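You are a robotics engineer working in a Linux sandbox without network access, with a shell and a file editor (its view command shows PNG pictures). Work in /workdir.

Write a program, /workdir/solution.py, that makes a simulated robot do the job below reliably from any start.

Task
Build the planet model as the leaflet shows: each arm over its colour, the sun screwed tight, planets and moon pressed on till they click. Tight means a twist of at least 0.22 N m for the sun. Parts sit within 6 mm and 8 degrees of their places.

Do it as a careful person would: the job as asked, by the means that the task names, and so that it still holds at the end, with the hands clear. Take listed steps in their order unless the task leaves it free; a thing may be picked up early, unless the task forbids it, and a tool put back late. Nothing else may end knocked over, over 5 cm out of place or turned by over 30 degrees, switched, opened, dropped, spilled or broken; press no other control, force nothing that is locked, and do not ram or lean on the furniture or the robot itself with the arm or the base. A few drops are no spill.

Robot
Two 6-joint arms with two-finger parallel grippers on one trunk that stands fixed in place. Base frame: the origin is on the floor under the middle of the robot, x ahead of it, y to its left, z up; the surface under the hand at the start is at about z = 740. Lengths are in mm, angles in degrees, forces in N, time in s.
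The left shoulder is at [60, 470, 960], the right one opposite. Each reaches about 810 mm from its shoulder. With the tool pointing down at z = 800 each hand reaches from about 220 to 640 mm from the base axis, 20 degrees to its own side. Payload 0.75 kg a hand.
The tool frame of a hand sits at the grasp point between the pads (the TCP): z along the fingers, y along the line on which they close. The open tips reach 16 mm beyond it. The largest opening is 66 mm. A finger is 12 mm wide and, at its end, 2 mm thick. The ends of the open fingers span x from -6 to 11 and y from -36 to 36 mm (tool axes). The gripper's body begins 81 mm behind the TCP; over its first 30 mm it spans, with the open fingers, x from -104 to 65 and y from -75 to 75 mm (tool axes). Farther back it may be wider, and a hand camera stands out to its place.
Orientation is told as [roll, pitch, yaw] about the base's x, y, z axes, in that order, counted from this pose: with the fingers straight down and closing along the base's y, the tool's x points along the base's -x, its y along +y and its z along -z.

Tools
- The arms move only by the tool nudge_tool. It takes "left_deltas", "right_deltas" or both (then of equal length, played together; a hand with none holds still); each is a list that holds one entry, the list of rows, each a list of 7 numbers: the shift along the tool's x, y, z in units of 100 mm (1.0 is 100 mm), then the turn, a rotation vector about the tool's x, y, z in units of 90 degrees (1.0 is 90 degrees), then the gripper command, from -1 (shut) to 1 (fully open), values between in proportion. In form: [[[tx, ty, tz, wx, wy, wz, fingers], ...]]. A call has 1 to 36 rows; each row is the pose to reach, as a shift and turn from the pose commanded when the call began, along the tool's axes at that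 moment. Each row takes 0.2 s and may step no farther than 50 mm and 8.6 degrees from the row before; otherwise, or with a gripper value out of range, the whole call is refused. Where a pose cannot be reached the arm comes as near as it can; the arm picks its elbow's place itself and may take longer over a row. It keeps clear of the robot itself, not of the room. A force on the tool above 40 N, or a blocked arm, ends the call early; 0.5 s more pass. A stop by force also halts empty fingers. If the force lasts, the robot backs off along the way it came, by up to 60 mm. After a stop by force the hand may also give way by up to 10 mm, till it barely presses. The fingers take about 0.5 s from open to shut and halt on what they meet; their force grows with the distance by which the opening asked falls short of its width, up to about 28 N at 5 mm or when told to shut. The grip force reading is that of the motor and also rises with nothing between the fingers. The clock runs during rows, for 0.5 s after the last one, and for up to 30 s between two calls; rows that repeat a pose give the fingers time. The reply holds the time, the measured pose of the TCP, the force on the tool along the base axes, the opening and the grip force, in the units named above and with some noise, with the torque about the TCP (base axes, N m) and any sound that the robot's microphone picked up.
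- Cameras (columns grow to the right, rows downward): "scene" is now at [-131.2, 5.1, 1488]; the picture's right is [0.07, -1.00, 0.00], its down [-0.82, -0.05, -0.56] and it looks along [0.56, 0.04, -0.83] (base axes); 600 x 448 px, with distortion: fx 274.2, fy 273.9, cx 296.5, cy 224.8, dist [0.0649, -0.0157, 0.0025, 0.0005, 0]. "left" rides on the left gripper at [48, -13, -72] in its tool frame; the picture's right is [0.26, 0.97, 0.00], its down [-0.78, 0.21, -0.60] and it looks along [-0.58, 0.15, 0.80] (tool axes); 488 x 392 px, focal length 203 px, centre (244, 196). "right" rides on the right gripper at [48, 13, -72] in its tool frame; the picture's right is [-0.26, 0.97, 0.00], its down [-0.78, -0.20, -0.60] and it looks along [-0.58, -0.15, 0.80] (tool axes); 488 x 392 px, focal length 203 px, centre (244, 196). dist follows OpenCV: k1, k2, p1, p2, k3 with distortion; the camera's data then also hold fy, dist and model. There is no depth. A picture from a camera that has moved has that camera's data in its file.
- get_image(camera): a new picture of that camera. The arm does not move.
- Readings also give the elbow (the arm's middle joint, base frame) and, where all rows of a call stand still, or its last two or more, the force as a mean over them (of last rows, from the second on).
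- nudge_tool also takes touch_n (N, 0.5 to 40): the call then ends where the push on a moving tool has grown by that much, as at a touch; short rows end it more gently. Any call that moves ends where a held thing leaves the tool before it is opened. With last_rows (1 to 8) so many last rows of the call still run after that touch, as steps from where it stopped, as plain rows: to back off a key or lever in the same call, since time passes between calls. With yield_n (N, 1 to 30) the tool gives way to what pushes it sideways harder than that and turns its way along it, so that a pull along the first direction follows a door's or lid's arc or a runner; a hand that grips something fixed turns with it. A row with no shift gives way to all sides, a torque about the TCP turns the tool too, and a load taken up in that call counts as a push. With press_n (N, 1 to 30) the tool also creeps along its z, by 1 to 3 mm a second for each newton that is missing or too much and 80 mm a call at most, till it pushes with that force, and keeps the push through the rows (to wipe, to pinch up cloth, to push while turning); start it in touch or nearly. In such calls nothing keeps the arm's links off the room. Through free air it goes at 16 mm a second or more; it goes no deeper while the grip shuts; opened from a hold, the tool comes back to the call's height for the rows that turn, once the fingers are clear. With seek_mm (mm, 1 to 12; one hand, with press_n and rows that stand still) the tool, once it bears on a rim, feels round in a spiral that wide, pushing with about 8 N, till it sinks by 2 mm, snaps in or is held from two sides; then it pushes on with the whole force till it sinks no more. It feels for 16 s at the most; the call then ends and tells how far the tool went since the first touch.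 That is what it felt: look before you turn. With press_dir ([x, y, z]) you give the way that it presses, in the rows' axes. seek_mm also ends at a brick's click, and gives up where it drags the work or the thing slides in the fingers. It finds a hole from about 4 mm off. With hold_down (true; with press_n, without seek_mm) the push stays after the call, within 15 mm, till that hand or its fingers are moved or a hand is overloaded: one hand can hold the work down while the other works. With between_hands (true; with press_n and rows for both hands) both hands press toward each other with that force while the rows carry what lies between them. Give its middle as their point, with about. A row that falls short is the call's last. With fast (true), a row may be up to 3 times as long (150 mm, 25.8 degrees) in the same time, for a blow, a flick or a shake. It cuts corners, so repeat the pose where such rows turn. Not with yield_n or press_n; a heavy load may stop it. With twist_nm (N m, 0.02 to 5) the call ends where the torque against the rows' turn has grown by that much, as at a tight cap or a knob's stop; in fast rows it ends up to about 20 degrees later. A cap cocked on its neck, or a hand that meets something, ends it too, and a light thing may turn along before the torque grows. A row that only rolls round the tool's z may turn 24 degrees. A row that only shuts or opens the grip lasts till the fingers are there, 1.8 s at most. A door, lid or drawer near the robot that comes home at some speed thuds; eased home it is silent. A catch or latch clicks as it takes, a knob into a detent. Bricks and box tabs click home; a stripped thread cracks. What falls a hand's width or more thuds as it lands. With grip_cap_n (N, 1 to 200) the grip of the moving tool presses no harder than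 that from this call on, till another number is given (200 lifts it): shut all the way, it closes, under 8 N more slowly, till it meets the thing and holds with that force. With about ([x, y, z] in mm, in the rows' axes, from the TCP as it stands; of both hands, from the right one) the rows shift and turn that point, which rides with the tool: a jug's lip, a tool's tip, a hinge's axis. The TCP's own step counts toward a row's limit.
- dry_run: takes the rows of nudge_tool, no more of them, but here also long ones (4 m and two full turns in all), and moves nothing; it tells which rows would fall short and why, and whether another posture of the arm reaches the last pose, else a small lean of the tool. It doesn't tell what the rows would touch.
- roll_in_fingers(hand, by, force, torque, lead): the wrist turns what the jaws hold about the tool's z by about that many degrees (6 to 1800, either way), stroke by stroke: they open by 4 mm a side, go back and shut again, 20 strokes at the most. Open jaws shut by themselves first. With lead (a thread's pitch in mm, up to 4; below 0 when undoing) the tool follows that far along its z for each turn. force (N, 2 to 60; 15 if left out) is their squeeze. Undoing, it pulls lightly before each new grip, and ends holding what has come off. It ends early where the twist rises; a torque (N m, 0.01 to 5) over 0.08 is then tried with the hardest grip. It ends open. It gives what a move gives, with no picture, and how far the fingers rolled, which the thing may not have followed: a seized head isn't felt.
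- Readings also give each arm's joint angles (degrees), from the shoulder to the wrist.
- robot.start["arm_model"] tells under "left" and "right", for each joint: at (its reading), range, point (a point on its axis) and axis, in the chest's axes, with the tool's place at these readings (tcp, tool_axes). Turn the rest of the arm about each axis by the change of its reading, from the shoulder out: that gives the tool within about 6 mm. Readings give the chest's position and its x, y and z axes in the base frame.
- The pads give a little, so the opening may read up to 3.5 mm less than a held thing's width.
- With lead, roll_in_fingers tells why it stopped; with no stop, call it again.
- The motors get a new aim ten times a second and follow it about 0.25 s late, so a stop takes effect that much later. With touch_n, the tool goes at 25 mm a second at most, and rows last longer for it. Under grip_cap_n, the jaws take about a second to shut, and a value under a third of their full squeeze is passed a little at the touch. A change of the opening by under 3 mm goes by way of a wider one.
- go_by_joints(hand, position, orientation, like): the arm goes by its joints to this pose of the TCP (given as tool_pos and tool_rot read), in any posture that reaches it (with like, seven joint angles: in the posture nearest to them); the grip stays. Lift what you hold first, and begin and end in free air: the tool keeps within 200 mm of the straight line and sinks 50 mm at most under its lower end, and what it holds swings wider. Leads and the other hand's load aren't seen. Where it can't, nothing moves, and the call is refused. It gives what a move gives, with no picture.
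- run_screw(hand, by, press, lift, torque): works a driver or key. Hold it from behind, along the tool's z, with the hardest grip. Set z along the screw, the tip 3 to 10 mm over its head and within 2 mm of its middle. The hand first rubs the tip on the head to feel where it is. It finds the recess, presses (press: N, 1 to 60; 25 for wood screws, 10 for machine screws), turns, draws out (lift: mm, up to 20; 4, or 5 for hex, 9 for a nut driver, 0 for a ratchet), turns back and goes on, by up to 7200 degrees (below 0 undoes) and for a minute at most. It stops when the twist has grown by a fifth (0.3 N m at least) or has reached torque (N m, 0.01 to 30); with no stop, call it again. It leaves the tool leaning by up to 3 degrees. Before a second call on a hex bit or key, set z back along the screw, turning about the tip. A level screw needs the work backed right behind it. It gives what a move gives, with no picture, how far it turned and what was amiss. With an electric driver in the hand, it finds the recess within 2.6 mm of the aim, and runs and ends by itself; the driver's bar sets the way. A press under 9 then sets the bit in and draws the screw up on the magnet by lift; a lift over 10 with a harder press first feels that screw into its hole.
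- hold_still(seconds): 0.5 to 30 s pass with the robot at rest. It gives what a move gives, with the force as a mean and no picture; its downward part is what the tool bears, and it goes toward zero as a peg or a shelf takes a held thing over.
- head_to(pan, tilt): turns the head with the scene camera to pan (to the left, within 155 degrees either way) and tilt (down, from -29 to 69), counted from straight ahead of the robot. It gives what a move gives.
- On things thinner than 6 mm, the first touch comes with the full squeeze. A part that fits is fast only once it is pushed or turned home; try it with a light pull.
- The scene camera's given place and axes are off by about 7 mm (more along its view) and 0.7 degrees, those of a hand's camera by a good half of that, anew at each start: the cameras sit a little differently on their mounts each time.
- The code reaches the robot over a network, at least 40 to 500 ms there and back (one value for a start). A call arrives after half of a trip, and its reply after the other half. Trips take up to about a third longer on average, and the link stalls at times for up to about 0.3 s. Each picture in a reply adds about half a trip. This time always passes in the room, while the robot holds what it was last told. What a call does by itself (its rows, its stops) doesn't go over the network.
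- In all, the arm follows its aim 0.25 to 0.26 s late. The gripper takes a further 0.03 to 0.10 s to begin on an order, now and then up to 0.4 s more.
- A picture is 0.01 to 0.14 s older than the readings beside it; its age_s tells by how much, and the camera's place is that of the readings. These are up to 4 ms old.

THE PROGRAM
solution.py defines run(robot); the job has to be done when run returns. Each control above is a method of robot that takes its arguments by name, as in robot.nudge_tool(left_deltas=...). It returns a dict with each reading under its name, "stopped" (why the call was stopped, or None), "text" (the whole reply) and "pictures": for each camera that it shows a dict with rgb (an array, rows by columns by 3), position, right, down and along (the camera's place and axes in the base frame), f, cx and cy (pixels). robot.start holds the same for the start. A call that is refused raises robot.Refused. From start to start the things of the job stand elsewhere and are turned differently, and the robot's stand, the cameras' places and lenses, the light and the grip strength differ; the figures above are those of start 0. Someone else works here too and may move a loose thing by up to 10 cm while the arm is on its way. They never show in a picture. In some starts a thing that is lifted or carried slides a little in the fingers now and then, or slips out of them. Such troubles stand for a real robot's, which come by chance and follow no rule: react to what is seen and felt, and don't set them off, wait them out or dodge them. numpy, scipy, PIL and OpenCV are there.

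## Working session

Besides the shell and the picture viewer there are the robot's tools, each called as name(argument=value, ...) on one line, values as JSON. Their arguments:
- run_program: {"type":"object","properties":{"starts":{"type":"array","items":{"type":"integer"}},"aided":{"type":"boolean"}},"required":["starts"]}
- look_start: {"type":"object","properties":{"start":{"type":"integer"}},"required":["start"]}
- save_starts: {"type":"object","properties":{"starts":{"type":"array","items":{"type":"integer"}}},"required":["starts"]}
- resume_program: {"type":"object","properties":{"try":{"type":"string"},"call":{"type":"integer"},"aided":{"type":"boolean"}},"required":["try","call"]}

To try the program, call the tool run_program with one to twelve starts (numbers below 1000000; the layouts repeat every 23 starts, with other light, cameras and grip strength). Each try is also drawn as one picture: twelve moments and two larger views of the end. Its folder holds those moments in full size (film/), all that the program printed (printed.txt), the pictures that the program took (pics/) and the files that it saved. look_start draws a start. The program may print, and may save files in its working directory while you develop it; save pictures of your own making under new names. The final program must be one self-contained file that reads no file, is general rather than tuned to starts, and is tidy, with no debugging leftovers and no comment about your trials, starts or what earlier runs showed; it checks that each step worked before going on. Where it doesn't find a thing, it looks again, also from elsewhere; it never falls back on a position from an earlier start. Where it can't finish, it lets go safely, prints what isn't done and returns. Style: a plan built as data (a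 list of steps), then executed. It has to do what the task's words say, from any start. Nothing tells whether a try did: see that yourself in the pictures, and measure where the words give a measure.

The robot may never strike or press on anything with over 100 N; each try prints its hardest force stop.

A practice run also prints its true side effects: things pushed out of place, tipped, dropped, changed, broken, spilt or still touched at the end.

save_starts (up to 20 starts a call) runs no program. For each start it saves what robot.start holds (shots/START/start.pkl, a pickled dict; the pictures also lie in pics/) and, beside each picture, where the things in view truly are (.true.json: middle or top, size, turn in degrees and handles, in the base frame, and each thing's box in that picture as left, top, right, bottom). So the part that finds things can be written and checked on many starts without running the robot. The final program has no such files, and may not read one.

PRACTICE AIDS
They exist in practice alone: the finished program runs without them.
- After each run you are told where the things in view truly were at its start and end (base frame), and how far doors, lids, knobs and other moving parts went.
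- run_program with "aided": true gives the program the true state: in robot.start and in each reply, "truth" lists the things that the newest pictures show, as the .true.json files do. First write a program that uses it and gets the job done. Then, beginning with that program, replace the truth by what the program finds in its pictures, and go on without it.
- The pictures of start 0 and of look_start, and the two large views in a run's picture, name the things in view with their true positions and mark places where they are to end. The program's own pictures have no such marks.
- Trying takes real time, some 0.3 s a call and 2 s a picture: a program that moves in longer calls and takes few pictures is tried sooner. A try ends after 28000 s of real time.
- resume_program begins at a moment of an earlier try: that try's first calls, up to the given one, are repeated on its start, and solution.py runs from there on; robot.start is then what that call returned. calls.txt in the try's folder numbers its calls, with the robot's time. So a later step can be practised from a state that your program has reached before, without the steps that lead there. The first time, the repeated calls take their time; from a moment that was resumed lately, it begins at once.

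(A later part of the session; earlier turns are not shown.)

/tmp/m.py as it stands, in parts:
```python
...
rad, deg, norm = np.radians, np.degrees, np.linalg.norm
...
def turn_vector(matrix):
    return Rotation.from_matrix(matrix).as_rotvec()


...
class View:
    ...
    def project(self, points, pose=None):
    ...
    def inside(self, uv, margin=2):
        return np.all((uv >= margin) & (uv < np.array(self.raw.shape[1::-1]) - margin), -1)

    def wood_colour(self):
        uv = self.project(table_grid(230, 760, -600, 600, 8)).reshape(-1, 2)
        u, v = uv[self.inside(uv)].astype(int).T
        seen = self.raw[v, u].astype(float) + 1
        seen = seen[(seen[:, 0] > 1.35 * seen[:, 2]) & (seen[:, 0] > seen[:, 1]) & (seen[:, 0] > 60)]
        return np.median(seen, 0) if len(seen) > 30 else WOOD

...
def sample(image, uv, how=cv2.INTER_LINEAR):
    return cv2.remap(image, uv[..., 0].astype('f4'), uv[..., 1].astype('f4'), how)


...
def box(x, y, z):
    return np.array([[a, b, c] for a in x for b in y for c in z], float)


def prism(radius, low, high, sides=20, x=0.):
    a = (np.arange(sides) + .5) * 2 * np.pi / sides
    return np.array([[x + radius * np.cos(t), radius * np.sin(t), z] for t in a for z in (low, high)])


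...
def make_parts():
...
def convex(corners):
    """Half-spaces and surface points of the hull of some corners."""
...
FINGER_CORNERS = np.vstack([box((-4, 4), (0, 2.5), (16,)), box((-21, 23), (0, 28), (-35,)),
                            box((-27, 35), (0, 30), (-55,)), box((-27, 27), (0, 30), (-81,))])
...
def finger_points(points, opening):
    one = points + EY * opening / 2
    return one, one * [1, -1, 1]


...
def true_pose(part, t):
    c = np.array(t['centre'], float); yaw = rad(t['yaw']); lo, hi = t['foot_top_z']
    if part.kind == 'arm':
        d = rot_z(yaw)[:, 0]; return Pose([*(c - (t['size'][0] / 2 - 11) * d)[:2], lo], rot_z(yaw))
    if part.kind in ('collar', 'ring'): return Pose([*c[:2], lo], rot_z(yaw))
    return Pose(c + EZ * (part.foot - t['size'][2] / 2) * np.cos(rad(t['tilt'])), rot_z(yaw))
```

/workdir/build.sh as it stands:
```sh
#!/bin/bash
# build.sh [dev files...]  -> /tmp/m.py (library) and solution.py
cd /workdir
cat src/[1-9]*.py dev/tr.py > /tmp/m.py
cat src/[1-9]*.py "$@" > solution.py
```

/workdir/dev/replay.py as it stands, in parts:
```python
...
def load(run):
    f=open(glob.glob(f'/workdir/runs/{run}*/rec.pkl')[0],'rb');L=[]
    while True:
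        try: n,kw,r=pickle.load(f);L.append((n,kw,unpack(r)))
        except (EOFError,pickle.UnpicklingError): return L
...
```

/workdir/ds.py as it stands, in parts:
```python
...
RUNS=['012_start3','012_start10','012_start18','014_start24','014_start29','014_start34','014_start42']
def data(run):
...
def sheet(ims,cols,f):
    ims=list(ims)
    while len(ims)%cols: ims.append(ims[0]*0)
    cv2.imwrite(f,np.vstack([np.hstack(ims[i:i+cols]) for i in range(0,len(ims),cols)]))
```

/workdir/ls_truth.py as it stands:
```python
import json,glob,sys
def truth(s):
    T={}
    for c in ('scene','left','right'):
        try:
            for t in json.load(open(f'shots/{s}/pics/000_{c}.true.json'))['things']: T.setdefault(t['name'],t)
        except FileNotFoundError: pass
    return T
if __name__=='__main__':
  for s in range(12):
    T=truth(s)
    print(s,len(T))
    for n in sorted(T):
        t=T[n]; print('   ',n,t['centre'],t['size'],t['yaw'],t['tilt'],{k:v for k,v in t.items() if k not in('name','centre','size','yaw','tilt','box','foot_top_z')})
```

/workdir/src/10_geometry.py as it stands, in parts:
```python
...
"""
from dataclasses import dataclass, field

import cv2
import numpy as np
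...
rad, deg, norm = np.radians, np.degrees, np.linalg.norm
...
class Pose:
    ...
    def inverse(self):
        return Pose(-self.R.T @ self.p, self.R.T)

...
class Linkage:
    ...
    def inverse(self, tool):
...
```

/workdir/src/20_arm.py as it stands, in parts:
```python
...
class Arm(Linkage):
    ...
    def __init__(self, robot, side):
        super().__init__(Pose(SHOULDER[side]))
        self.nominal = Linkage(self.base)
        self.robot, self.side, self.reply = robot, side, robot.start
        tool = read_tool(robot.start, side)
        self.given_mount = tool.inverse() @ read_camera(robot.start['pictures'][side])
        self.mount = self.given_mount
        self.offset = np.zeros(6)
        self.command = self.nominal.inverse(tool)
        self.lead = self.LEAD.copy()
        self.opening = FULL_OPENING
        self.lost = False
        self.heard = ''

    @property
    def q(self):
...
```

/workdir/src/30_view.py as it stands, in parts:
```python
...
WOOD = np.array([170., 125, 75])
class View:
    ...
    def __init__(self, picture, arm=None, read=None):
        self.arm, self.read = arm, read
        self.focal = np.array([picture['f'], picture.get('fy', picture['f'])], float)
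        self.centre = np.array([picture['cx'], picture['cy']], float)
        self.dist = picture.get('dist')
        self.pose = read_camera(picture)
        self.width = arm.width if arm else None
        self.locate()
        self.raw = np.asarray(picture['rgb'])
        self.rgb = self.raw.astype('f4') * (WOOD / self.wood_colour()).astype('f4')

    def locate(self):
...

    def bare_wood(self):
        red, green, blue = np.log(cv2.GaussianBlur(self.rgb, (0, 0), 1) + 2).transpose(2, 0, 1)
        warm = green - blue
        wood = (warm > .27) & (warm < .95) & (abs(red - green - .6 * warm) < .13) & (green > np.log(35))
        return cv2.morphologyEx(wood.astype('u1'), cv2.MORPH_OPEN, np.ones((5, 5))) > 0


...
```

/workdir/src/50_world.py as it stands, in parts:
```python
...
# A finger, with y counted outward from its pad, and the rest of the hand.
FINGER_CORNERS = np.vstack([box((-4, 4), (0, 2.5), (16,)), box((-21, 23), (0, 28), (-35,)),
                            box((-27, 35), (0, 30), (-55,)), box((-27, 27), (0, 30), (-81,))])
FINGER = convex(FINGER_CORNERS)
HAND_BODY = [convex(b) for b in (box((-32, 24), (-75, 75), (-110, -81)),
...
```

View /workdir/v/a.png

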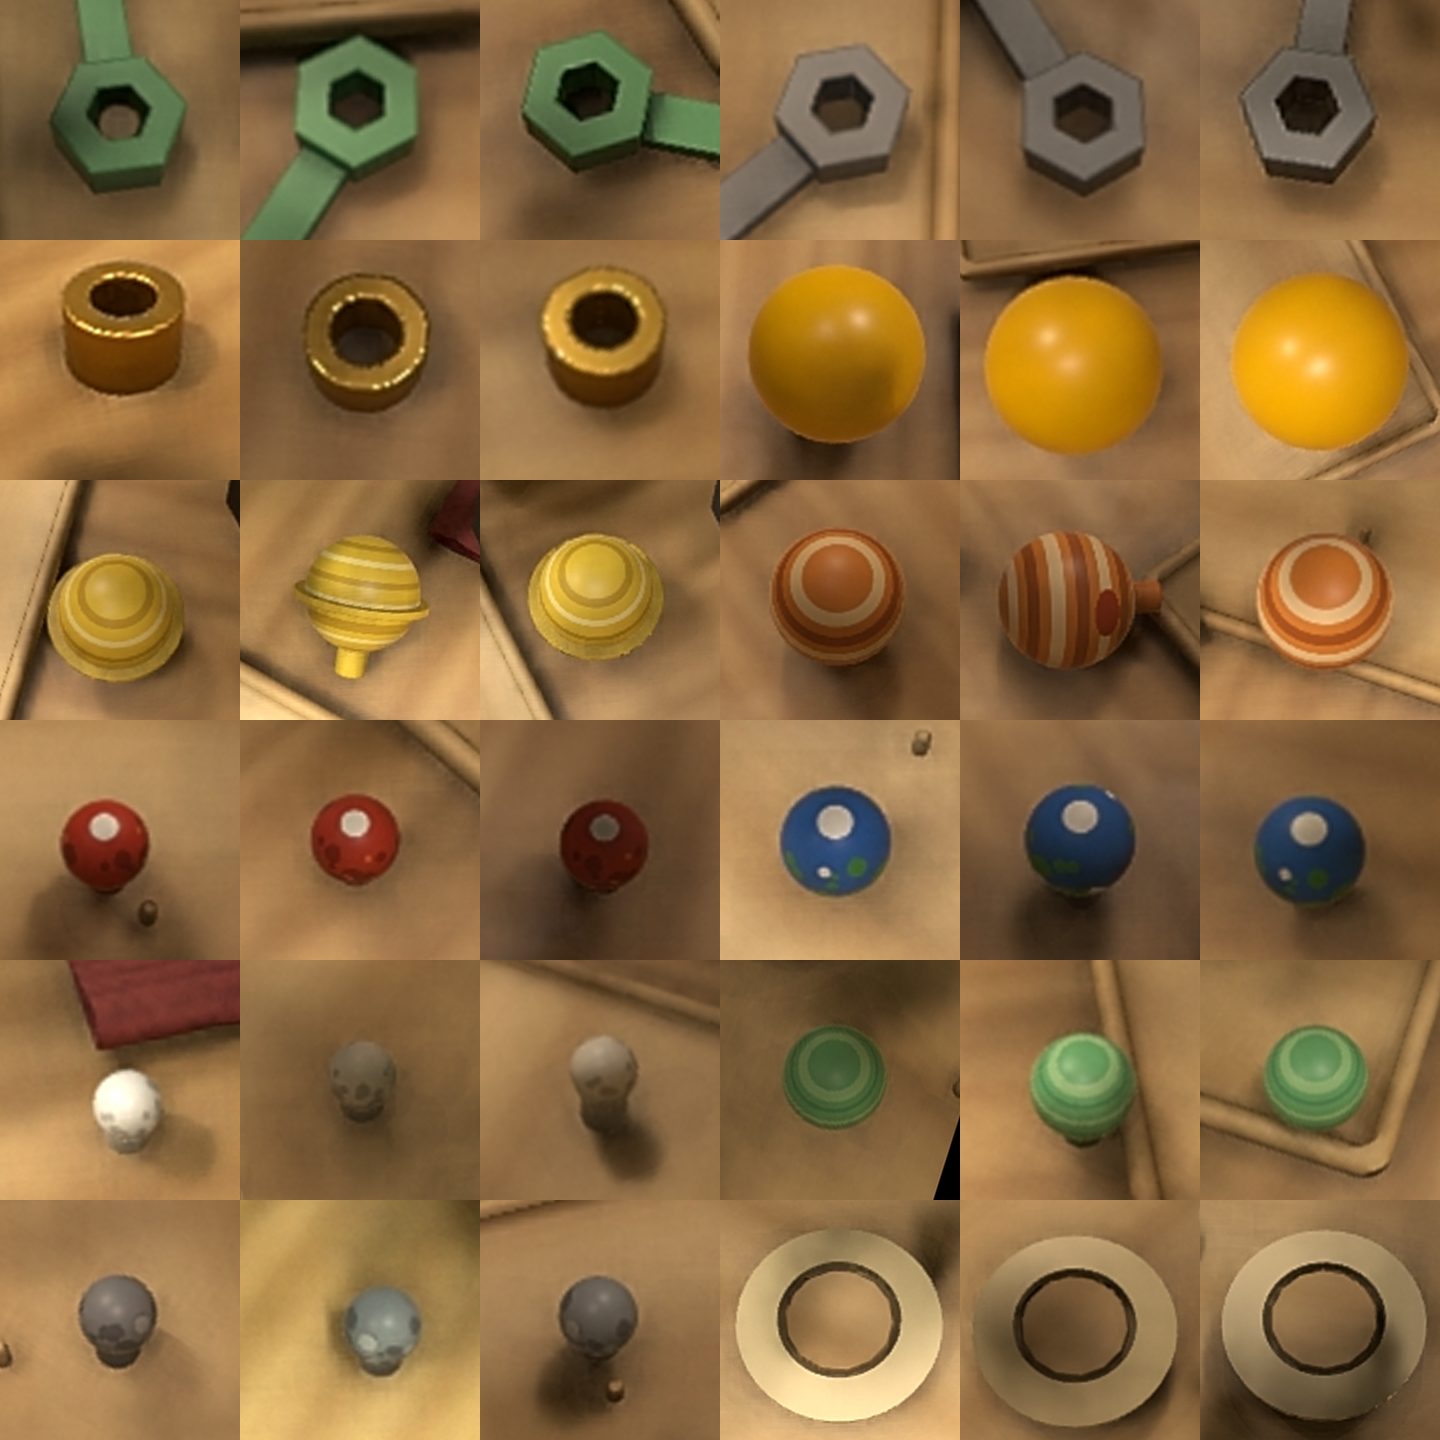

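```bash
cd /workdir && cat > t8.py <<'E'
from ds import *
import matplotlib;matplotlib.use('Agg');import matplotlib.pyplot as P
E
python3 t8.py; cat > t8.py <<'E'
from ds import *
for run in RUNS[:5]:
    scene,V,d,T,arms,sh=data(run)
    for s in arms:
        W=np.array([v.wood_colour() for v in V if v.arm.side==s]);L=np.log(W)
        print(run,s,np.median(W,0),'rg',np.percentile(L[:,0]-L[:,1],[0,10,50,90,100]),'gb',np.percentile(L[:,1]-L[:,2],[0,10,50,90,100]),'g',np.percentile(W[:,1],[0,10,50,90,100]))
        # grey arrow + face colour
        G=[]
        for v in V:
            if v.arm.side!=s: continue
            uv=v.project(d([[-55,0,0],[-52,2,0],[-52,-2,0]]))
            if v.inside(uv).all() and (d.p-v.pose.p)@v.pose.R[:,2]>0:
                c=sample(v.raw.astype('f4'),uv[None])[0].mean(0)
                if c[1]>70: G.append(np.log(c))
        G=np.array(G);print('    grey arrow',len(G),np.percentile(G[:,0]-G[:,1],[10,50,90]),np.percentile(G[:,1]-G[:,2],[10,50,90]),np.exp(np.percentile(G[:,1],[10,50,90])))
E
python3 t8.py
```

```text
012_start3 left [171.5 132.   83. ] rg [0.25 0.25 0.27 0.28 0.29] gb [0.43 0.44 0.47 0.5  0.52] g [115.  118.7 132.  143.1 147. ]
    grey arrow 11 [0.03 0.04 0.04] [0.04 0.04 0.06] [108.75 131.64 145.03]
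012_start3 right [169.  133.5  87.5] rg [0.22 0.22 0.23 0.25 0.28] gb [0.39 0.4  0.44 0.47 0.48] g [ 90.  110.7 133.5 147.1 150. ]
    grey arrow 14 [-0.    0.    0.01] [0.01 0.02 0.03] [ 96.88 140.8  154.5 ]
012_start10 left [140.5 116.5  76.5] rg [0.17 0.17 0.19 0.19 0.21] gb [0.38 0.4  0.42 0.44 0.45] g [104.  107.6 116.5 125.  128. ]
    grey arrow 13 [-0.06 -0.06 -0.05] [-0.01 -0.   -0.  ] [118.95 123.29 132.42]
012_start10 right [162.5 134.5  86.5] rg [0.18 0.19 0.21 0.22 0.23] gb [0.42 0.42 0.44 0.47 0.49] g [117.  119.9 134.5 141.5 146. ]
    grey arrow 11 [-0.03 -0.02 -0.01] [0.02 0.03 0.05] [ 98.18 146.12 155.07]
012_start18 left [157.  125.5  82.5] rg [0.21 0.21 0.22 0.24 0.25] gb [0.4  0.41 0.43 0.46 0.47] g [110.  116.8 125.5 136.1 139. ]
    grey arrow 16 [-0.01 -0.01 -0.  ] [0.01 0.01 0.02] [124.19 135.59 143.3 ]
012_start18 right [169.25 125.    79.  ] rg [0.29 0.29 0.31 0.34 0.4 ] gb [0.45 0.45 0.49 0.53 0.56] g [ 88.  104.1 125.  135.  140. ]
    grey arrow 13 [0.07 0.08 0.08] [0.05 0.06 0.07] [130.79 140.74 150.05]
014_start24 left [173. 131.  80.] rg [0.23 0.26 0.27 0.28 0.3 ] gb [0.45 0.47 0.5  0.52 0.53] g [114.  120.6 131.  141.4 148. ]
    grey arrow 18 [0.03 0.03 0.04] [0.07 0.07 0.08] [132.43 141.02 150.5 ]
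014_start24 right [163. 130.  84.] rg [0.2  0.21 0.23 0.25 0.27] gb [0.4  0.42 0.44 0.48 0.52] g [101.  118.  130.  146.8 159. ]
    grey arrow 14 [0.   0.01 0.01] [0.03 0.03 0.04] [140.13 145.2  163.15]
014_start29 left [162. 126.  77.] rg [0.23 0.24 0.25 0.27 0.28] gb [0.46 0.46 0.49 0.52 0.52] g [109. 119. 126. 136. 141.]
    grey arrow 13 [0.01 0.02 0.02] [0.07 0.07 0.07] [121.43 133.46 139.29]
014_start29 right [162. 132.  85.] rg [0.19 0.2  0.22 0.25 0.31] gb [0.4  0.42 0.45 0.5  0.51] g [ 97.  107.6 132.  147.  155. ]
    grey arrow 16 [-0.02 -0.01 -0.  ] [0.03 0.04 0.04] [127.34 143.01 160.43]Traceback (most recent call last):
  File "/workdir/t8.py", line 2, in <module>
    import matplotlib;matplotlib.use('Agg');import matplotlib.pyplot as P
    ^^^^^^^^^^^^^^^^^
ModuleNotFoundError: No module named 'matplotlib'
```

```bash
cd /workdir && cat > t9.py <<'E'
from ds import *
ims=[]
for run in RUNS[:3]:
    scene,V,d,T,arms,sh=data(run)
    for s,a in arms.items():
        im=np.percentile([v.raw for v in V if v.arm.side==s],80,axis=0).astype('u1')[...,::-1].copy()
        im=(255*(im/255.)**.6).astype('u1')
        v=[v for v in V if v.arm.side==s][0]
        print(s,(a.mount.p-a.given_mount.p),deg(turn_vector(a.given_mount.R.T@a.mount.R)),a.given_mount.p,v.focal,v.centre,v.dist)
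        for pts in finger_points(FINGER_CORNERS,66):
            pts=pts[pts[:,2]>-60]
            uv=v.project(pts,a.mount);cv2.polylines(im,[cv2.convexHull(uv.astype('i4'))],True,(0,255,255),1)
        ims.append(im)
sheet(ims,2,'v/a.png')
E
python3 t9.py; grep -il "click" runs/*/printed.txt runs/*/calls.txt | head; ls runs/011_start3/pics | tail -20; ls runs/009_start3/pics | tail -12
```

```text
left [-2.04 -9.53 -3.65] [-0.3   0.28  0.39] [ 47.72 -13.06 -70.93] [203. 203.] [244. 196.] None
right [ 3.65 -1.93  0.28] [-0.44  0.51  0.33] [ 47.16  11.64 -73.76] [203. 203.] [244. 196.] None
left [-7.7  -0.2   3.87] [0.11 0.05 0.11] [ 48.7  -13.33 -71.33] [203. 203.] [244. 196.] None
right [ 6.48 -1.67 -3.92] [0.27 0.3  0.19] [ 49.69  12.17 -73.64] [203. 203.] [244. 196.] None
left [ 0.27  3.02 -4.09] [-0.2  -0.05 -0.07] [ 48.   -12.96 -71.1 ] [203. 203.] [244. 196.] None
right [0.75 2.62 0.1 ] [0.11 0.25 0.18] [ 47.51  11.73 -73.4 ] [203. 203.] [244. 196.] None
282_right.json
282_right.png
285_right.json
285_right.png
289_left.json
289_left.png
292_left.json
292_left.png
296_right.json
296_right.png
297_left.json
297_left.png
298_right.json
298_right.png
194_left.json
194_left.png
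198_left.json
198_left.png
206_left.json
206_left.png
212_left.json
212_left.png
216_left.json
216_left.png
233_left.json
233_left.png
```

View /workdir/v/a.png

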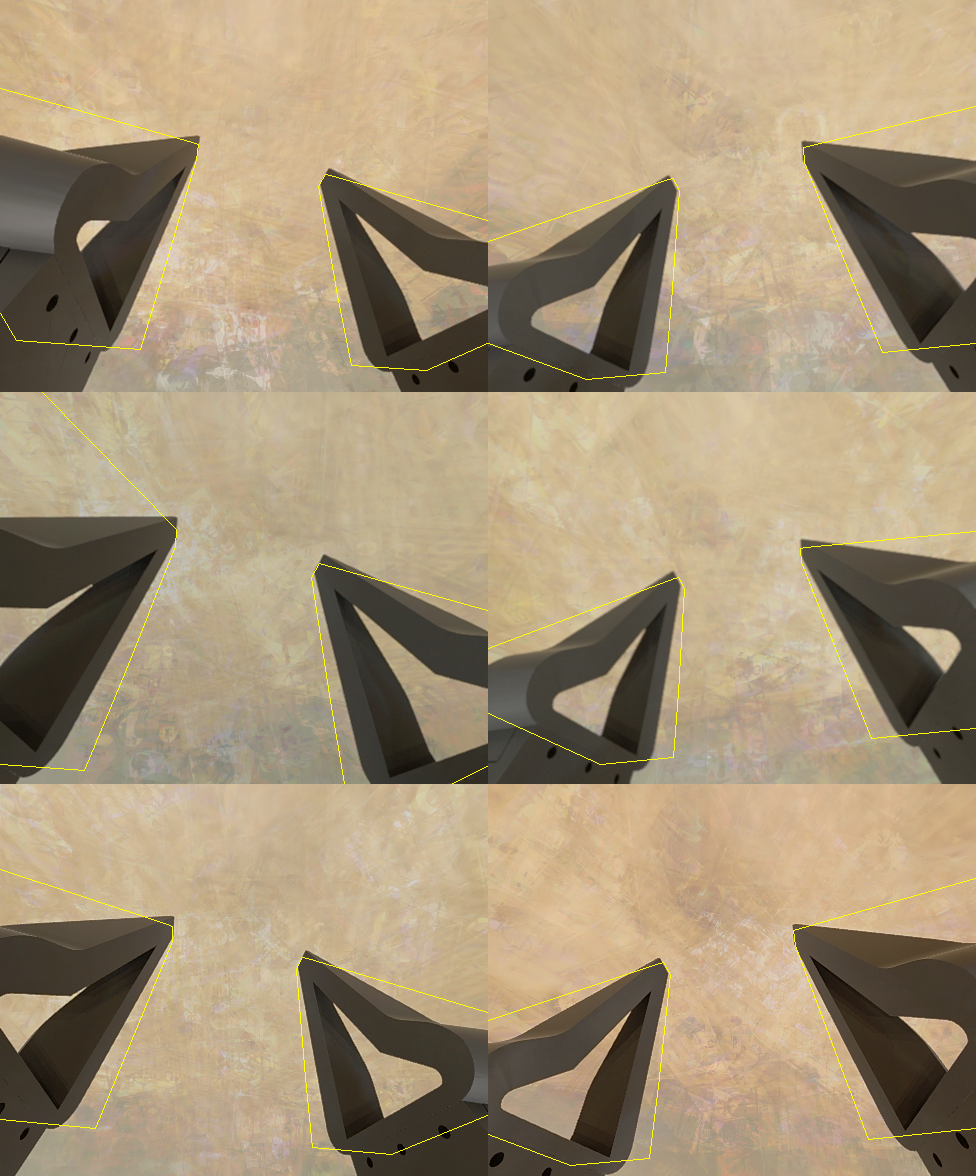

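```bash
cd /workdir && cat > t9.py <<'E'
from ds import *
M=[]
for run in RUNS:
    scene,V,d,T,arms,sh=data(run)
    for s,a in arms.items():
        im=np.percentile([v.raw for v in V if v.arm.side==s],80,axis=0).astype('f4')
        mask=(im[...,0]<60)|((im[...,0]-im[...,2]<14)&(im[...,0]<75))
        v=[v for v in V if v.arm.side==s][0];n,lab,st,cen=cv2.connectedComponentsWithStats(mask.astype('u1'))
        big=np.argsort(-st[1:,4])[:2]+1
        for b in big:
            sign=1 if cen[b][0]>244 else -1
            c=max(cv2.findContours((lab==b).astype('u1'),0,1)[0],key=len)[:,0].astype(float)
            tip=v.project(np.array([0,33*sign,16.]),a.mount)
            M.append((v,a.mount,sign,c,tip))
# rays of: the extreme tip corner, and inner edge; intersect with pad plane y=+-33
for v,mount,sign,c,tip in M[:12]:
    r=np.c_[(c-v.centre)/v.focal,np.ones(len(c))]@mount.R.T
    t=(33*sign-mount.p[1])/r[:,1];P=mount.p+r*t[:,None];ok=(t>0)&(t<200)
    P=P[ok];k=np.argmax(P[:,2]-P[:,0]*.7-1000*(abs(P[:,0])>12)-1000*(P[:,2]>25))
    e=[P[(abs(P[:,2]-z)<1.2),0].max(initial=-99) for z in (14,10,0,-10,-20,-30,-40,-45,-50,-55)]
    print(sign,P[k],np.array(e).round(1))
# outer upper edge: rays of the top boundary, intersected with the -x face
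for v,mount,sign,c,tip in M[:8]:
    out=[]
    for du in (20,50,80,110):
        u=int(tip[0]+sign*du);col=c[c[:,0]==u]
        if not len(col): continue
        r=mount.R@np.r_[(np.array([u,col[:,1].min()])-v.centre)/v.focal,1]
        # plane x = -6 - (16-z)*.3
        t=(-6-4.8+.3*mount.p[2]-mount.p[0])/(r[0]-.3*r[2]);P=mount.p+r*t;out.append([P[0],abs(P[1])-33,P[2]])
    print(sign,np.array(out).round(0).tolist())
E
python3 t9.py
```

```text
-1 [  0.78 -33.    12.  ] [-99.    8.9  14.1  17.6  21.7  25.4  29.3  31.1  33.   34.9]
1 [-1.04 33.   16.44] [ 8.4  9.5 12.  15.5 18.4 21.5 24.5 25.9 26.3 21.2]
1 [-2.46 33.   17.67] [ 7.5  9.5 13.5 17.3 21.1 25.2 29.  31.1 33.  33.8]
-1 [  0.11 -33.    12.14] [-99.    9.1  12.8  16.1  19.7  23.1  26.4  28.3  29.3  33.6]
-1 [  0.23 -33.    14.2 ] [ 9.5 11.4 14.6 17.8 21.  24.3 27.4 29.  30.  16.7]
1 [-0.05 33.   16.98] [ 9.6 10.7 13.6 16.4 19.3 22.2 25.2 25.9 21.3  3.6]
1 [ 0.39 33.   12.87] [ 9.2 11.9 15.5 19.8 23.8 28.1 31.9 34.  36.  38. ]
-1 [  1.73 -33.    11.83] [-99.   10.8  14.5  18.1  21.9  25.5  28.9  30.6  32.4  36.5]
1 [-1.67 33.   16.96] [ 8.9  9.7 13.2 16.6 19.6 23.1 26.2 27.8 29.9 33.3]
-1 [ -0.96 -33.    15.49] [ 9.2 11.5 14.4 18.2 21.8 25.4 28.8 30.7 32.4 33.5]
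1 [-3.77 33.   18.45] [ 8.1  9.7 13.1 17.2 21.  24.8 28.8 30.8 32.6 34.5]
-1 [ -0.99 -33.    13.35] [ 7.8  9.6 12.9 15.8 19.4 22.5 25.8 27.4 29.  28.7]
-1 [[-2.0, 13.0, 29.0], [-4.0, 25.0, 22.0], [-6.0, 37.0, 16.0], [-8.0, 47.0, 11.0]]
1 [[-1.0, 19.0, 31.0], [-3.0, 38.0, 25.0], [-5.0, 57.0, 19.0], [-7.0, 75.0, 13.0]]
1 [[-3.0, 13.0, 27.0], [-5.0, 25.0, 21.0], [-7.0, 36.0, 14.0], [-8.0, 45.0, 9.0]]
-1 [[-2.0, 17.0, 28.0], [-5.0, 35.0, 19.0], [-7.0, 52.0, 11.0], [-10.0, 68.0, 4.0]]
-1 [[-1.0, 15.0, 34.0], [-2.0, 27.0, 29.0], [-3.0, 37.0, 25.0], [-5.0, 47.0, 20.0]]
1 [[-0.0, 18.0, 36.0], [-2.0, 36.0, 30.0], [-3.0, 54.0, 25.0], [-5.0, 71.0, 20.0]]
1 [[-2.0, 14.0, 28.0], [-5.0, 27.0, 21.0], [-7.0, 38.0, 14.0], [-8.0, 48.0, 8.0]]
-1 [[-2.0, 18.0, 29.0], [-5.0, 37.0, 20.0], [-8.0, 54.0, 11.0], [-10.0, 71.0, 2.0]]
```

```bash
cd /workdir && cat > t9.py <<'E'
from ds import *
from scipy.optimize import minimize
M=[]
for run in RUNS:
    scene,V,d,T,arms,sh=data(run)
    for s,a in arms.items():
        im=np.percentile([v.raw for v in V if v.arm.side==s],80,axis=0).astype('f4')
        mask=(im[...,0]<60)|((im[...,0]-im[...,2]<14)&(im[...,0]<75))
        M.append(([v for v in V if v.arm.side==s][0],a.mount,mask,im))
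def corners(p):
    return np.vstack([box((p[0],p[1]),(0,2.5),(p[2],)),box((p[3],p[4]),(0,p[5]),(-35,)),box((p[6],p[7]),(0,30),(-55,)),box((-27,p[8]),(0,30),(-81,))])
def draw(v,mount,C):
    o=np.zeros((392,488),'u1');P=convex(C)[1]
    for pts in finger_points(P,66):
        l=(pts-mount.p)@mount.R;l=l[l[:,2]>6];uv=l[:,:2]/l[:,2:]*v.focal+v.centre
        cv2.fillConvexPoly(o,cv2.convexHull((uv*4).astype('i4')),1,8,2)
    return o>0
def cost(p):
    C=corners(p);c=0
    for v,mount,mask,_ in M:
        o=draw(v,mount,C);c+=(mask&~o)[:370,80:420].sum()*4+(o&~mask)[:370,80:420].sum()
    return c/14
p=np.array([-6,8,16,-21,26,28,-27,34,34.]);best=cost(p);print(best)
for step in (2,1,.5):
  for it in range(4):
    for k in range(9):
        for s in(-step,step):
            q=p.copy();q[k]+=s;c=cost(q)
            if c<best:best,p=c,q
  print(p,best)
ims=[]
for v,mount,mask,im in M[:4]:
    im=(255*(im[...,::-1]/255.)**.6).astype('u1').copy();cv2.drawContours(im,cv2.findContours(draw(v,mount,corners(p)).astype('u1'),0,1)[0],-1,(0,255,255));ims.append(im)
sheet(ims,2,'v/a.png')
E
python3 t9.py
```

```text
10736.357142857143
[  0.   6.  18. -15.  20.  28. -19.  26.  34.] 6761.785714285715
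[  1.   7.  18. -13.  18.  27. -19.  24.  33.] 6224.357142857143
[  1.    7.   18.5 -13.   17.5  27.5 -19.   24.   32. ] 6178.142857142857
```

View /workdir/v/a.png

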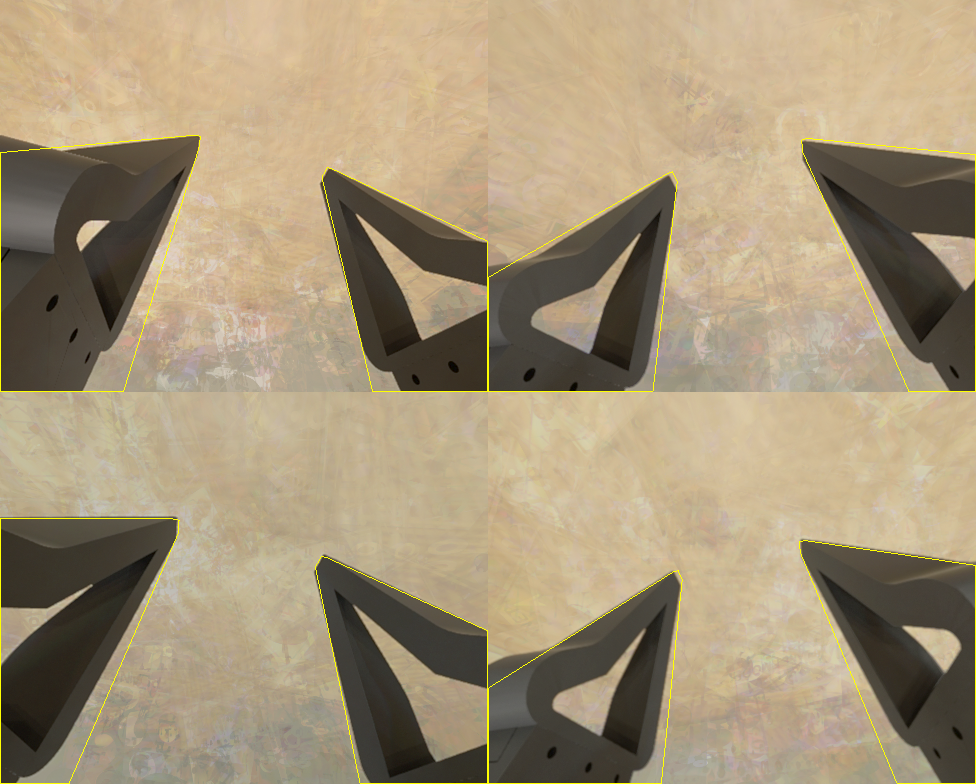

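```bash
cd /workdir && python3 - <<'E'
import re
s=open('src/50_world.py').read()
s=s.replace("""FINGER_CORNERS = np.vstack([box((-4, 4), (0, 2.5), (16,)), box((-21, 23), (0, 28), (-35,)),
                            box((-27, 35), (0, 30), (-55,)), box((-27, 27), (0, 30), (-81,))])
FINGER = convex(FINGER_CORNERS)""","""FINGER = convex(np.vstack([box((-2.5, 7.5), (0, 2.5), (16.3,)), box((-20, 25), (0, 28), (-35,)),
                           box((-25, 31), (0, 30), (-52,)), box((-25, 30), (10, 32), (-81,))]))
PAD_MIDDLE = 2.5""")
open('src/50_world.py','w').write(s)
s=open('src/20_arm.py').read()
s=s.replace("        self.heard = ''\n","        self.heard = ''\n        self.woods = []\n")
open('src/20_arm.py','w').write(s)
s=open('src/30_view.py').read()
s=s.replace("""        self.rgb = self.raw.astype('f4') * (WOOD / self.wood_colour()).astype('f4')
""","""        woods = arm.woods if arm else []
        if len(woods) < 20:
            woods.append(self.wood_colour())
        self.gain = (WOOD / np.median(woods, 0)).astype('f4')

    @property
    def rgb(self):
        return self.raw * self.gain
""")
s=s.replace("""    def bare_wood(self):""","""    @cached_property
    def free(self):
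        \"\"\"The pixels that the hand's own fingers do not cover.\"\"\"
        mask = np.ones(self.raw.shape[:2], 'u1')
        for points in finger_points(FINGER[1], self.width) if self.arm else ():
            local = self.arm.mount.inverse()(points)
            local = local[local[:, 2] > 6]
            outline = cv2.convexHull((local[:, :2] / local[:, 2:] * self.focal + self.centre).astype('i4'))
            cv2.fillConvexPoly(mask, outline, 0)
        return cv2.erode(mask, np.ones((3, 3)), iterations=2)

    def bare_wood(self):""")
open('src/30_view.py','w').write(s)
s=open('src/10_geometry.py').read()
s=s.replace("from dataclasses import dataclass, field\n","from dataclasses import dataclass, field\nfrom functools import cached_property\n")
open('src/10_geometry.py','w').write(s)
E
./build.sh; cat > t10.py <<'E'
from ds import *
parts=make_parts();S={};rng=np.random.default_rng(0)
def sil(v,solids,pose):
    o=np.zeros(v.raw.shape[:2],'u1')
    for s in solids:
        P=pose(s)
        if ((P-v.pose.p)@v.pose.R[:,2]).min()<15: continue
        cv2.fillConvexPoly(o,cv2.convexHull((v.project(P)*8).astype('i4')),1,8,3)
    return o
def feats(v):
    rgb=cv2.GaussianBlur(v.rgb,(0,0),.6);L=np.log(rgb+6);l=L.mean(2)
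    return np.dstack([L[...,0]-L[...,1],L[...,1]-L[...,2],l]),rgb
for run in RUNS:
    scene,V,d,T,arms,sh=data(run)
    poses={n:true_pose(p,T[n])+sh for n,p in parts.items() if n in T}
    for v in V[3:]:
        F,rgb=feats(v);allm=np.zeros(v.raw.shape[:2],'u1');ms={}
        for n,pose in poses.items():
            p=parts[n];ms[n]=sil(v,p.solids[:1] if p.kind in('planet','sun') else p.solids,pose);allm+=cv2.dilate(sil(v,p.solids,pose),np.ones((13,13)))
        for n,o in ms.items():
            if norm(poses[n].p-v.pose.p)>330: continue
            if parts[n].kind in('arm','collar'): o=o&~sil(v,[prism(7,12,13)],poses[n])
            e=(cv2.erode(o,np.ones((5,5)) if parts[n].kind!='ring' else np.ones((7,7)))&v.free&(allm==1))>0
            e&=~((rgb.max(2)<45))
            if e.sum()>5: S.setdefault(n,[]).append(np.c_[F[e],rgb[e]][rng.integers(e.sum(),size=min(e.sum(),150))])
        P=np.c_[rng.uniform(250,750,3000),rng.uniform(-500,500,3000),np.full(3000,742)]
        P=P[(norm(P-v.pose.p,axis=1)<380)&((P-v.pose.p)@v.pose.R[:,2]>30)];uv=v.project(P);ok=v.inside(uv);P=P[ok];u,w=uv[ok].astype(int).T
        ok=(v.free[w,u]>0)&(allm[w,u]==0)
        onb=np.any([np.all(abs(P[:,:2]-np.array(T[k]['centre'][:2]))<115,1) for k in('parts boardL','parts boardR')],0);ond=norm(P[:,:2]-d.p[:2],axis=1)<90
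        for n,k in (('board',onb),('dial',ond),('table',~onb&~ond)): S.setdefault(n,[]).append(np.c_[F[w,u],rgb[w,u]][ok&k])
S={n:np.vstack(s) for n,s in S.items()};pickle.dump(S,open('v/colours.pkl','wb'))
ims=[]
def plot(X,n,cols):
    im=np.full((260,260,3),255,'u1')
    for A,c in ((S['table'][:6000],(200,200,200)),(S['board'][:6000],(230,200,170)),(X,None)):
        A=A[rng.integers(len(A),size=4000)]
        u=((A[:,0]+.8)*100).astype(int).clip(0,259);w=(259-(A[:,1]+.7)*100).astype(int).clip(0,259)
        im[w,u]=c or A[:,5:2:-1].clip(0,255)
    cv2.putText(im,n,(3,14),0,.45,(0,0,0));return im
for n,X in S.items():
    print(f'{n:14}',len(X),np.percentile(X[:,:3],[5,50,95],axis=0).T.round(2).tolist());ims.append(plot(X,n,0))
sheet(ims,5,'v/a.png')
E
python3 t10.py
```

```text
Traceback (most recent call last):
  File "/workdir/t10.py", line 29, in <module>
    onb=np.any([np.all(abs(P[:,:2]-np.array(T[k]['centre'][:2]))<115,1) for k in('parts boardL','parts boardR')],0);ond=norm(P[:,:2]-d.p[:2],axis=1)<90
                                            ~^^^
KeyError: 'parts boardL'
```

View /workdir/v/a.png

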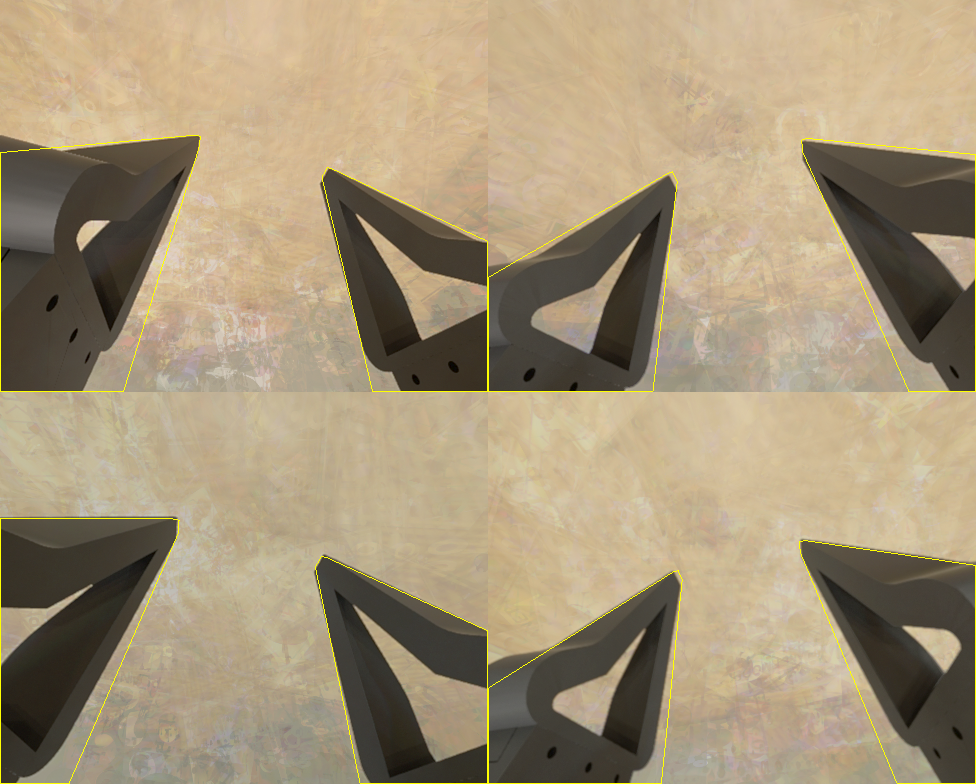

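```bash
cd /workdir && python3 - <<'E'
from ls_truth import truth
for k,t in truth(1).items(): print(k,{a:b for a,b in t.items() if a not in('name','box')})
E
sed -i "s/for k in('parts boardL','parts boardR')\],0)/for k in T if 'board' in k]+[np.zeros(len(P),bool)],0)/" t10.py; python3 t10.py
```

```text
star dial {'centre': [575.0, -20.0, 802.0], 'size': [200.0, 200.0, 124.0], 'yaw': -90.0, 'tilt': 0, 'foot_top_z': [740.0, 864.0]}
yellow arm {'centre': [563.0, 320.0, 799.0], 'size': [177.0, 25.0, 106.0], 'yaw': 0.0, 'tilt': 0, 'foot_top_z': [746.0, 852.0]}
orange arm {'centre': [420.0, 330.0, 785.0], 'size': [147.0, 25.0, 91.0], 'yaw': 68.0, 'tilt': 0, 'foot_top_z': [740.0, 831.0]}
red arm {'centre': [394.0, 124.0, 785.0], 'size': [123.0, 25.0, 90.0], 'yaw': -10.0, 'tilt': 0, 'foot_top_z': [740.0, 830.0]}
blue arm {'centre': [346.0, -96.0, 780.0], 'size': [128.0, 25.0, 80.0], 'yaw': -16.0, 'tilt': 0, 'foot_top_z': [740.0, 820.0]}
green arm {'centre': [774.0, 267.0, 772.0], 'size': [83.0, 25.0, 65.0], 'yaw': -89.0, 'tilt': 0, 'foot_top_z': [740.0, 805.0]}
grey arm {'centre': [547.0, 264.0, 774.0], 'size': [67.0, 25.0, 55.0], 'yaw': 143.0, 'tilt': 0, 'foot_top_z': [746.0, 801.0]}
planet ring {'centre': [570.0, -300.0, 757.0], 'size': [58.0, 58.0, 4.0], 'yaw': -90.0, 'tilt': 0, 'foot_top_z': [755.0, 759.0]}
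brass collar {'centre': [348.0, 212.0, 747.0], 'size': [22.0, 22.0, 14.0], 'yaw': 151.0, 'tilt': 0, 'foot_top_z': [740.0, 754.0]}
yellow planet {'centre': [532.0, -223.0, 767.0], 'size': [40.0, 40.0, 42.0], 'yaw': 154.0, 'tilt': 0, 'foot_top_z': [746.0, 788.0]}
orange planet {'centre': [716.0, -146.0, 764.0], 'size': [40.0, 40.0, 48.0], 'yaw': -17.0, 'tilt': 0, 'foot_top_z': [740.0, 788.0]}
red planet {'centre': [505.0, -154.0, 752.0], 'size': [17.0, 17.0, 25.0], 'yaw': -54.0, 'tilt': 0, 'foot_top_z': [740.0, 765.0]}
blue planet {'centre': [664.0, -154.0, 754.0], 'size': [21.0, 21.0, 29.0], 'yaw': 101.0, 'tilt': 0, 'foot_top_z': [740.0, 769.0]}
white moon {'centre': [660.0, -336.0, 756.0], 'size': [13.0, 13.0, 21.0], 'yaw': -129.0, 'tilt': 0, 'foot_top_z': [746.0, 767.0]}
green planet {'centre': [463.0, -185.0, 760.0], 'size': [20.0, 20.0, 28.0], 'yaw': -3.0, 'tilt': 0, 'foot_top_z': [746.0, 774.0]}
grey planet {'centre': [388.0, -469.0, 751.0], 'size': [15.0, 15.0, 23.0], 'yaw': -84.0, 'tilt': 0, 'foot_top_z': [740.0, 763.0]}
board          7462 [[0.23, 0.25, 0.29], [0.37, 0.43, 0.49], [4.64, 4.94, 5.11]]
dial           16342 [[-0.17, 0.01, 0.49], [-0.32, -0.15, 0.68], [3.68, 4.23, 4.84]]
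table          115263 [[0.22, 0.29, 0.35], [0.2, 0.45, 0.56], [4.18, 4.81, 5.06]]
grey arm       6187 [[0.07, 0.1, 0.26], [0.07, 0.11, 0.39], [3.86, 4.67, 5.0]]
brass collar   2791 [[0.25, 0.48, 0.57], [0.64, 1.25, 1.71], [3.37, 3.73, 4.96]]
orange planet  9537 [[0.26, 0.52, 0.71], [0.38, 0.71, 1.03], [3.78, 4.52, 5.13]]
yellow arm     8342 [[0.21, 0.23, 0.36], [0.58, 0.83, 1.32], [3.78, 4.92, 5.08]]
blue arm       8795 [[-0.43, -0.26, 0.17], [-0.4, -0.32, 0.07], [3.83, 4.54, 4.87]]
red arm        8162 [[0.61, 0.88, 1.09], [0.18, 0.29, 0.69], [3.39, 4.45, 4.75]]
green arm      5514 [[-0.32, -0.22, 0.2], [0.34, 0.42, 0.64], [3.86, 4.7, 5.0]]
orange arm     9957 [[0.41, 0.5, 0.63], [0.44, 0.62, 0.97], [3.85, 4.73, 4.95]]
yellow planet  6982 [[0.22, 0.27, 0.34], [0.73, 1.06, 1.38], [4.04, 4.61, 4.96]]
white moon     4534 [[0.11, 0.14, 0.23], [0.16, 0.21, 0.41], [4.29, 4.99, 5.34]]
green planet   7555 [[-0.33, -0.23, -0.1], [0.4, 0.49, 0.61], [4.12, 4.67, 5.0]]
planet ring    9252 [[0.15, 0.16, 0.19], [0.3, 0.35, 0.41], [4.69, 5.14, 5.33]]
red planet     7258 [[0.22, 1.0, 1.14], [0.16, 0.44, 0.69], [3.52, 4.18, 5.23]]
blue planet    6492 [[-0.46, -0.32, 0.09], [-0.38, -0.26, 0.25], [3.9, 4.4, 5.17]]
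sun            5304 [[0.33, 0.39, 0.5], [1.1, 2.2, 2.68], [3.85, 4.19, 4.85]]
grey planet    4446 [[0.08, 0.12, 0.26], [0.1, 0.15, 0.38], [4.0, 4.55, 4.91]]
```

View /workdir/v/a.png

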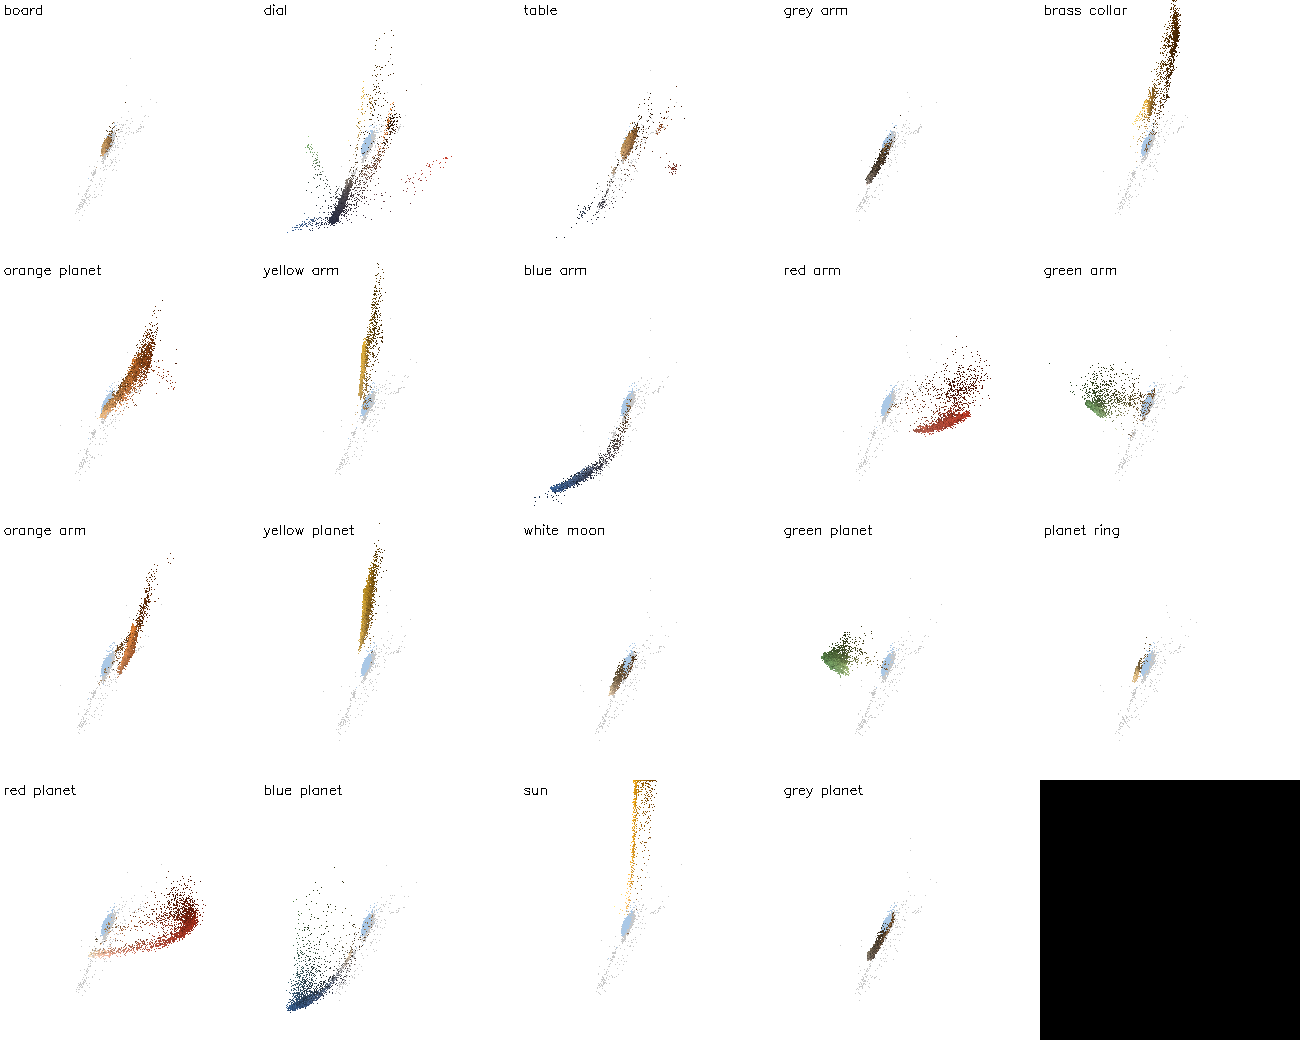

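```bash
cd /workdir && cat > fitgmm.py <<'E'
import pickle,numpy as np
S=pickle.load(open('v/colours.pkl','rb'));rng=np.random.default_rng(0)
F={n:np.c_[X[:,0]-.35*X[:,1],X[:,1],X[:,2]] for n,X in S.items()}
def ll(X,m,s): return -.5*(((X[:,None]-m)/s)**2).sum(2)-np.log(s).sum(1)
def em(X,K,junk=None):
    X=X[rng.integers(len(X),size=20000)];best=None
    for t in range(4):
        o=np.argsort(X[:,2-t%2]);m=np.array([np.median(X[c],0) for c in np.array_split(o,K)]);s=np.tile(X.std(0),(K,1))*.6;w=np.ones(K+2)/(K+2)
        for it in range(50):
            L=np.c_[ll(X,m,s),np.full(len(X),-.5),np.logaddexp.reduce(ll(X,*junk),1) if junk else np.full(len(X),-99)]+np.log(w)
            tot=np.logaddexp.reduce(L,1);R=np.exp(L-tot[:,None]);w=R.mean(0)+1e-6;R=R[:,:K]
            m=R.T@X/R.sum(0)[:,None];s=np.sqrt(np.maximum(R.T@X**2/R.sum(0)[:,None]-m**2,0)+[.012**2,.02**2,.15**2])
        if best is None or tot.mean()>best[0]: best=(tot.mean(),m,s,w)
    return best[1:]
W=np.vstack([F['table'][:40000],F['board']]);W=np.vstack([F['table'],F['board']]);W=W[(W[:,1]>.3)&(W[:,1]<.8)&(abs(W[:,0]-.13)<.1)]
m,s,w=em(W,2);out={'wood':(m,s,w)};junk=(m,s)
for name,src,K in (('yellow',['yellow arm','yellow planet'],2),('orange',['orange arm','orange planet'],3),('red',['red arm','red planet'],2),('blue',['blue arm','blue planet'],2),
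  ('green',['green arm','green planet'],2),('grey',['grey arm','grey planet'],2),('white',['white moon'],2),('cream',['planet ring'],1),('brass',['brass collar'],2),('gold',['sun'],2)):
    out[name]=em(np.vstack([F[k] for k in src]),K,junk)
X=F['dial'];out['night']=em(X[(X[:,1]<.02)&(abs(X[:,0])<.15)],1)
txt='PAINTS = {\n'
for n,(m,s,w) in out.items():
    print(n,w.round(2));rows=['('+', '.join(f'{x:.{d}f}'.replace('0.','.',1) if abs(x)<1 else f'{x:.{d}f}' for x,d in zip(np.r_[a,b],(3,2,1,3,2,2)))+')' for a,b in zip(m,s)]
    txt+=f"    '{n}': ["+', '.join(rows[:2])+(',\n'+' '*(9+len(n))+rows[2] if len(rows)>2 else '')+'],\n'
txt+='}\n';print(txt);open('v/paints.txt','w').write(txt)
E
python3 fitgmm.py
```

```text
wood [0.89 0.11 0.   0.  ]
yellow [0.59 0.39 0.   0.01]
orange [0.53 0.16 0.18 0.   0.13]
red [0.42 0.52 0.05 0.01]
blue [0.29 0.7  0.   0.01]
green [0.76 0.22 0.   0.02]
grey [0.27 0.68 0.   0.04]
white [0.7  0.27 0.   0.03]
cream [0.99 0.   0.01]
brass [0.35 0.61 0.   0.04]
gold [0.24 0.75 0.   0.  ]
night [0.98 0.02 0.  ]
PAINTS = {
    'wood': [(.121, .45, 4.8, .024, .05, .22), (.149, .52, 4.4, .023, .06, .35)],
    'yellow': [(-.048, .80, 4.9, .035, .12, .23), (-.114, 1.16, 4.4, .042, .15, .40)],
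    'orange': [(.273, .60, 4.7, .034, .10, .23), (.270, .77, 4.5, .033, .08, .30),
               (.317, .94, 4.0, .052, .15, .31)],
    'red': [(.827, .53, 3.9, .132, .12, .34), (.729, .27, 4.5, .150, .06, .24)],
    'blue': [(-.065, -.03, 4.5, .177, .19, .46), (-.198, -.32, 4.4, .080, .06, .31)],
    'green': [(-.387, .44, 4.7, .070, .06, .25), (-.333, .57, 4.2, .160, .09, .31)],
    'grey': [(.096, .26, 4.2, .026, .07, .30), (.058, .12, 4.7, .018, .04, .26)],
    'white': [(.060, .19, 5.1, .017, .04, .24), (.079, .32, 4.5, .026, .06, .25)],
    'cream': [(.041, .35, 5.1, .015, .04, .25)],
    'brass': [(.020, .85, 4.5, .053, .11, .40), (.012, 1.46, 3.6, .055, .20, .23)],
    'gold': [(-.126, 1.46, 4.5, .098, .37, .42), (-.405, 2.32, 4.2, .100, .24, .25)],
    'night': [(.063, -.18, 4.2, .028, .08, .21)],
}
```

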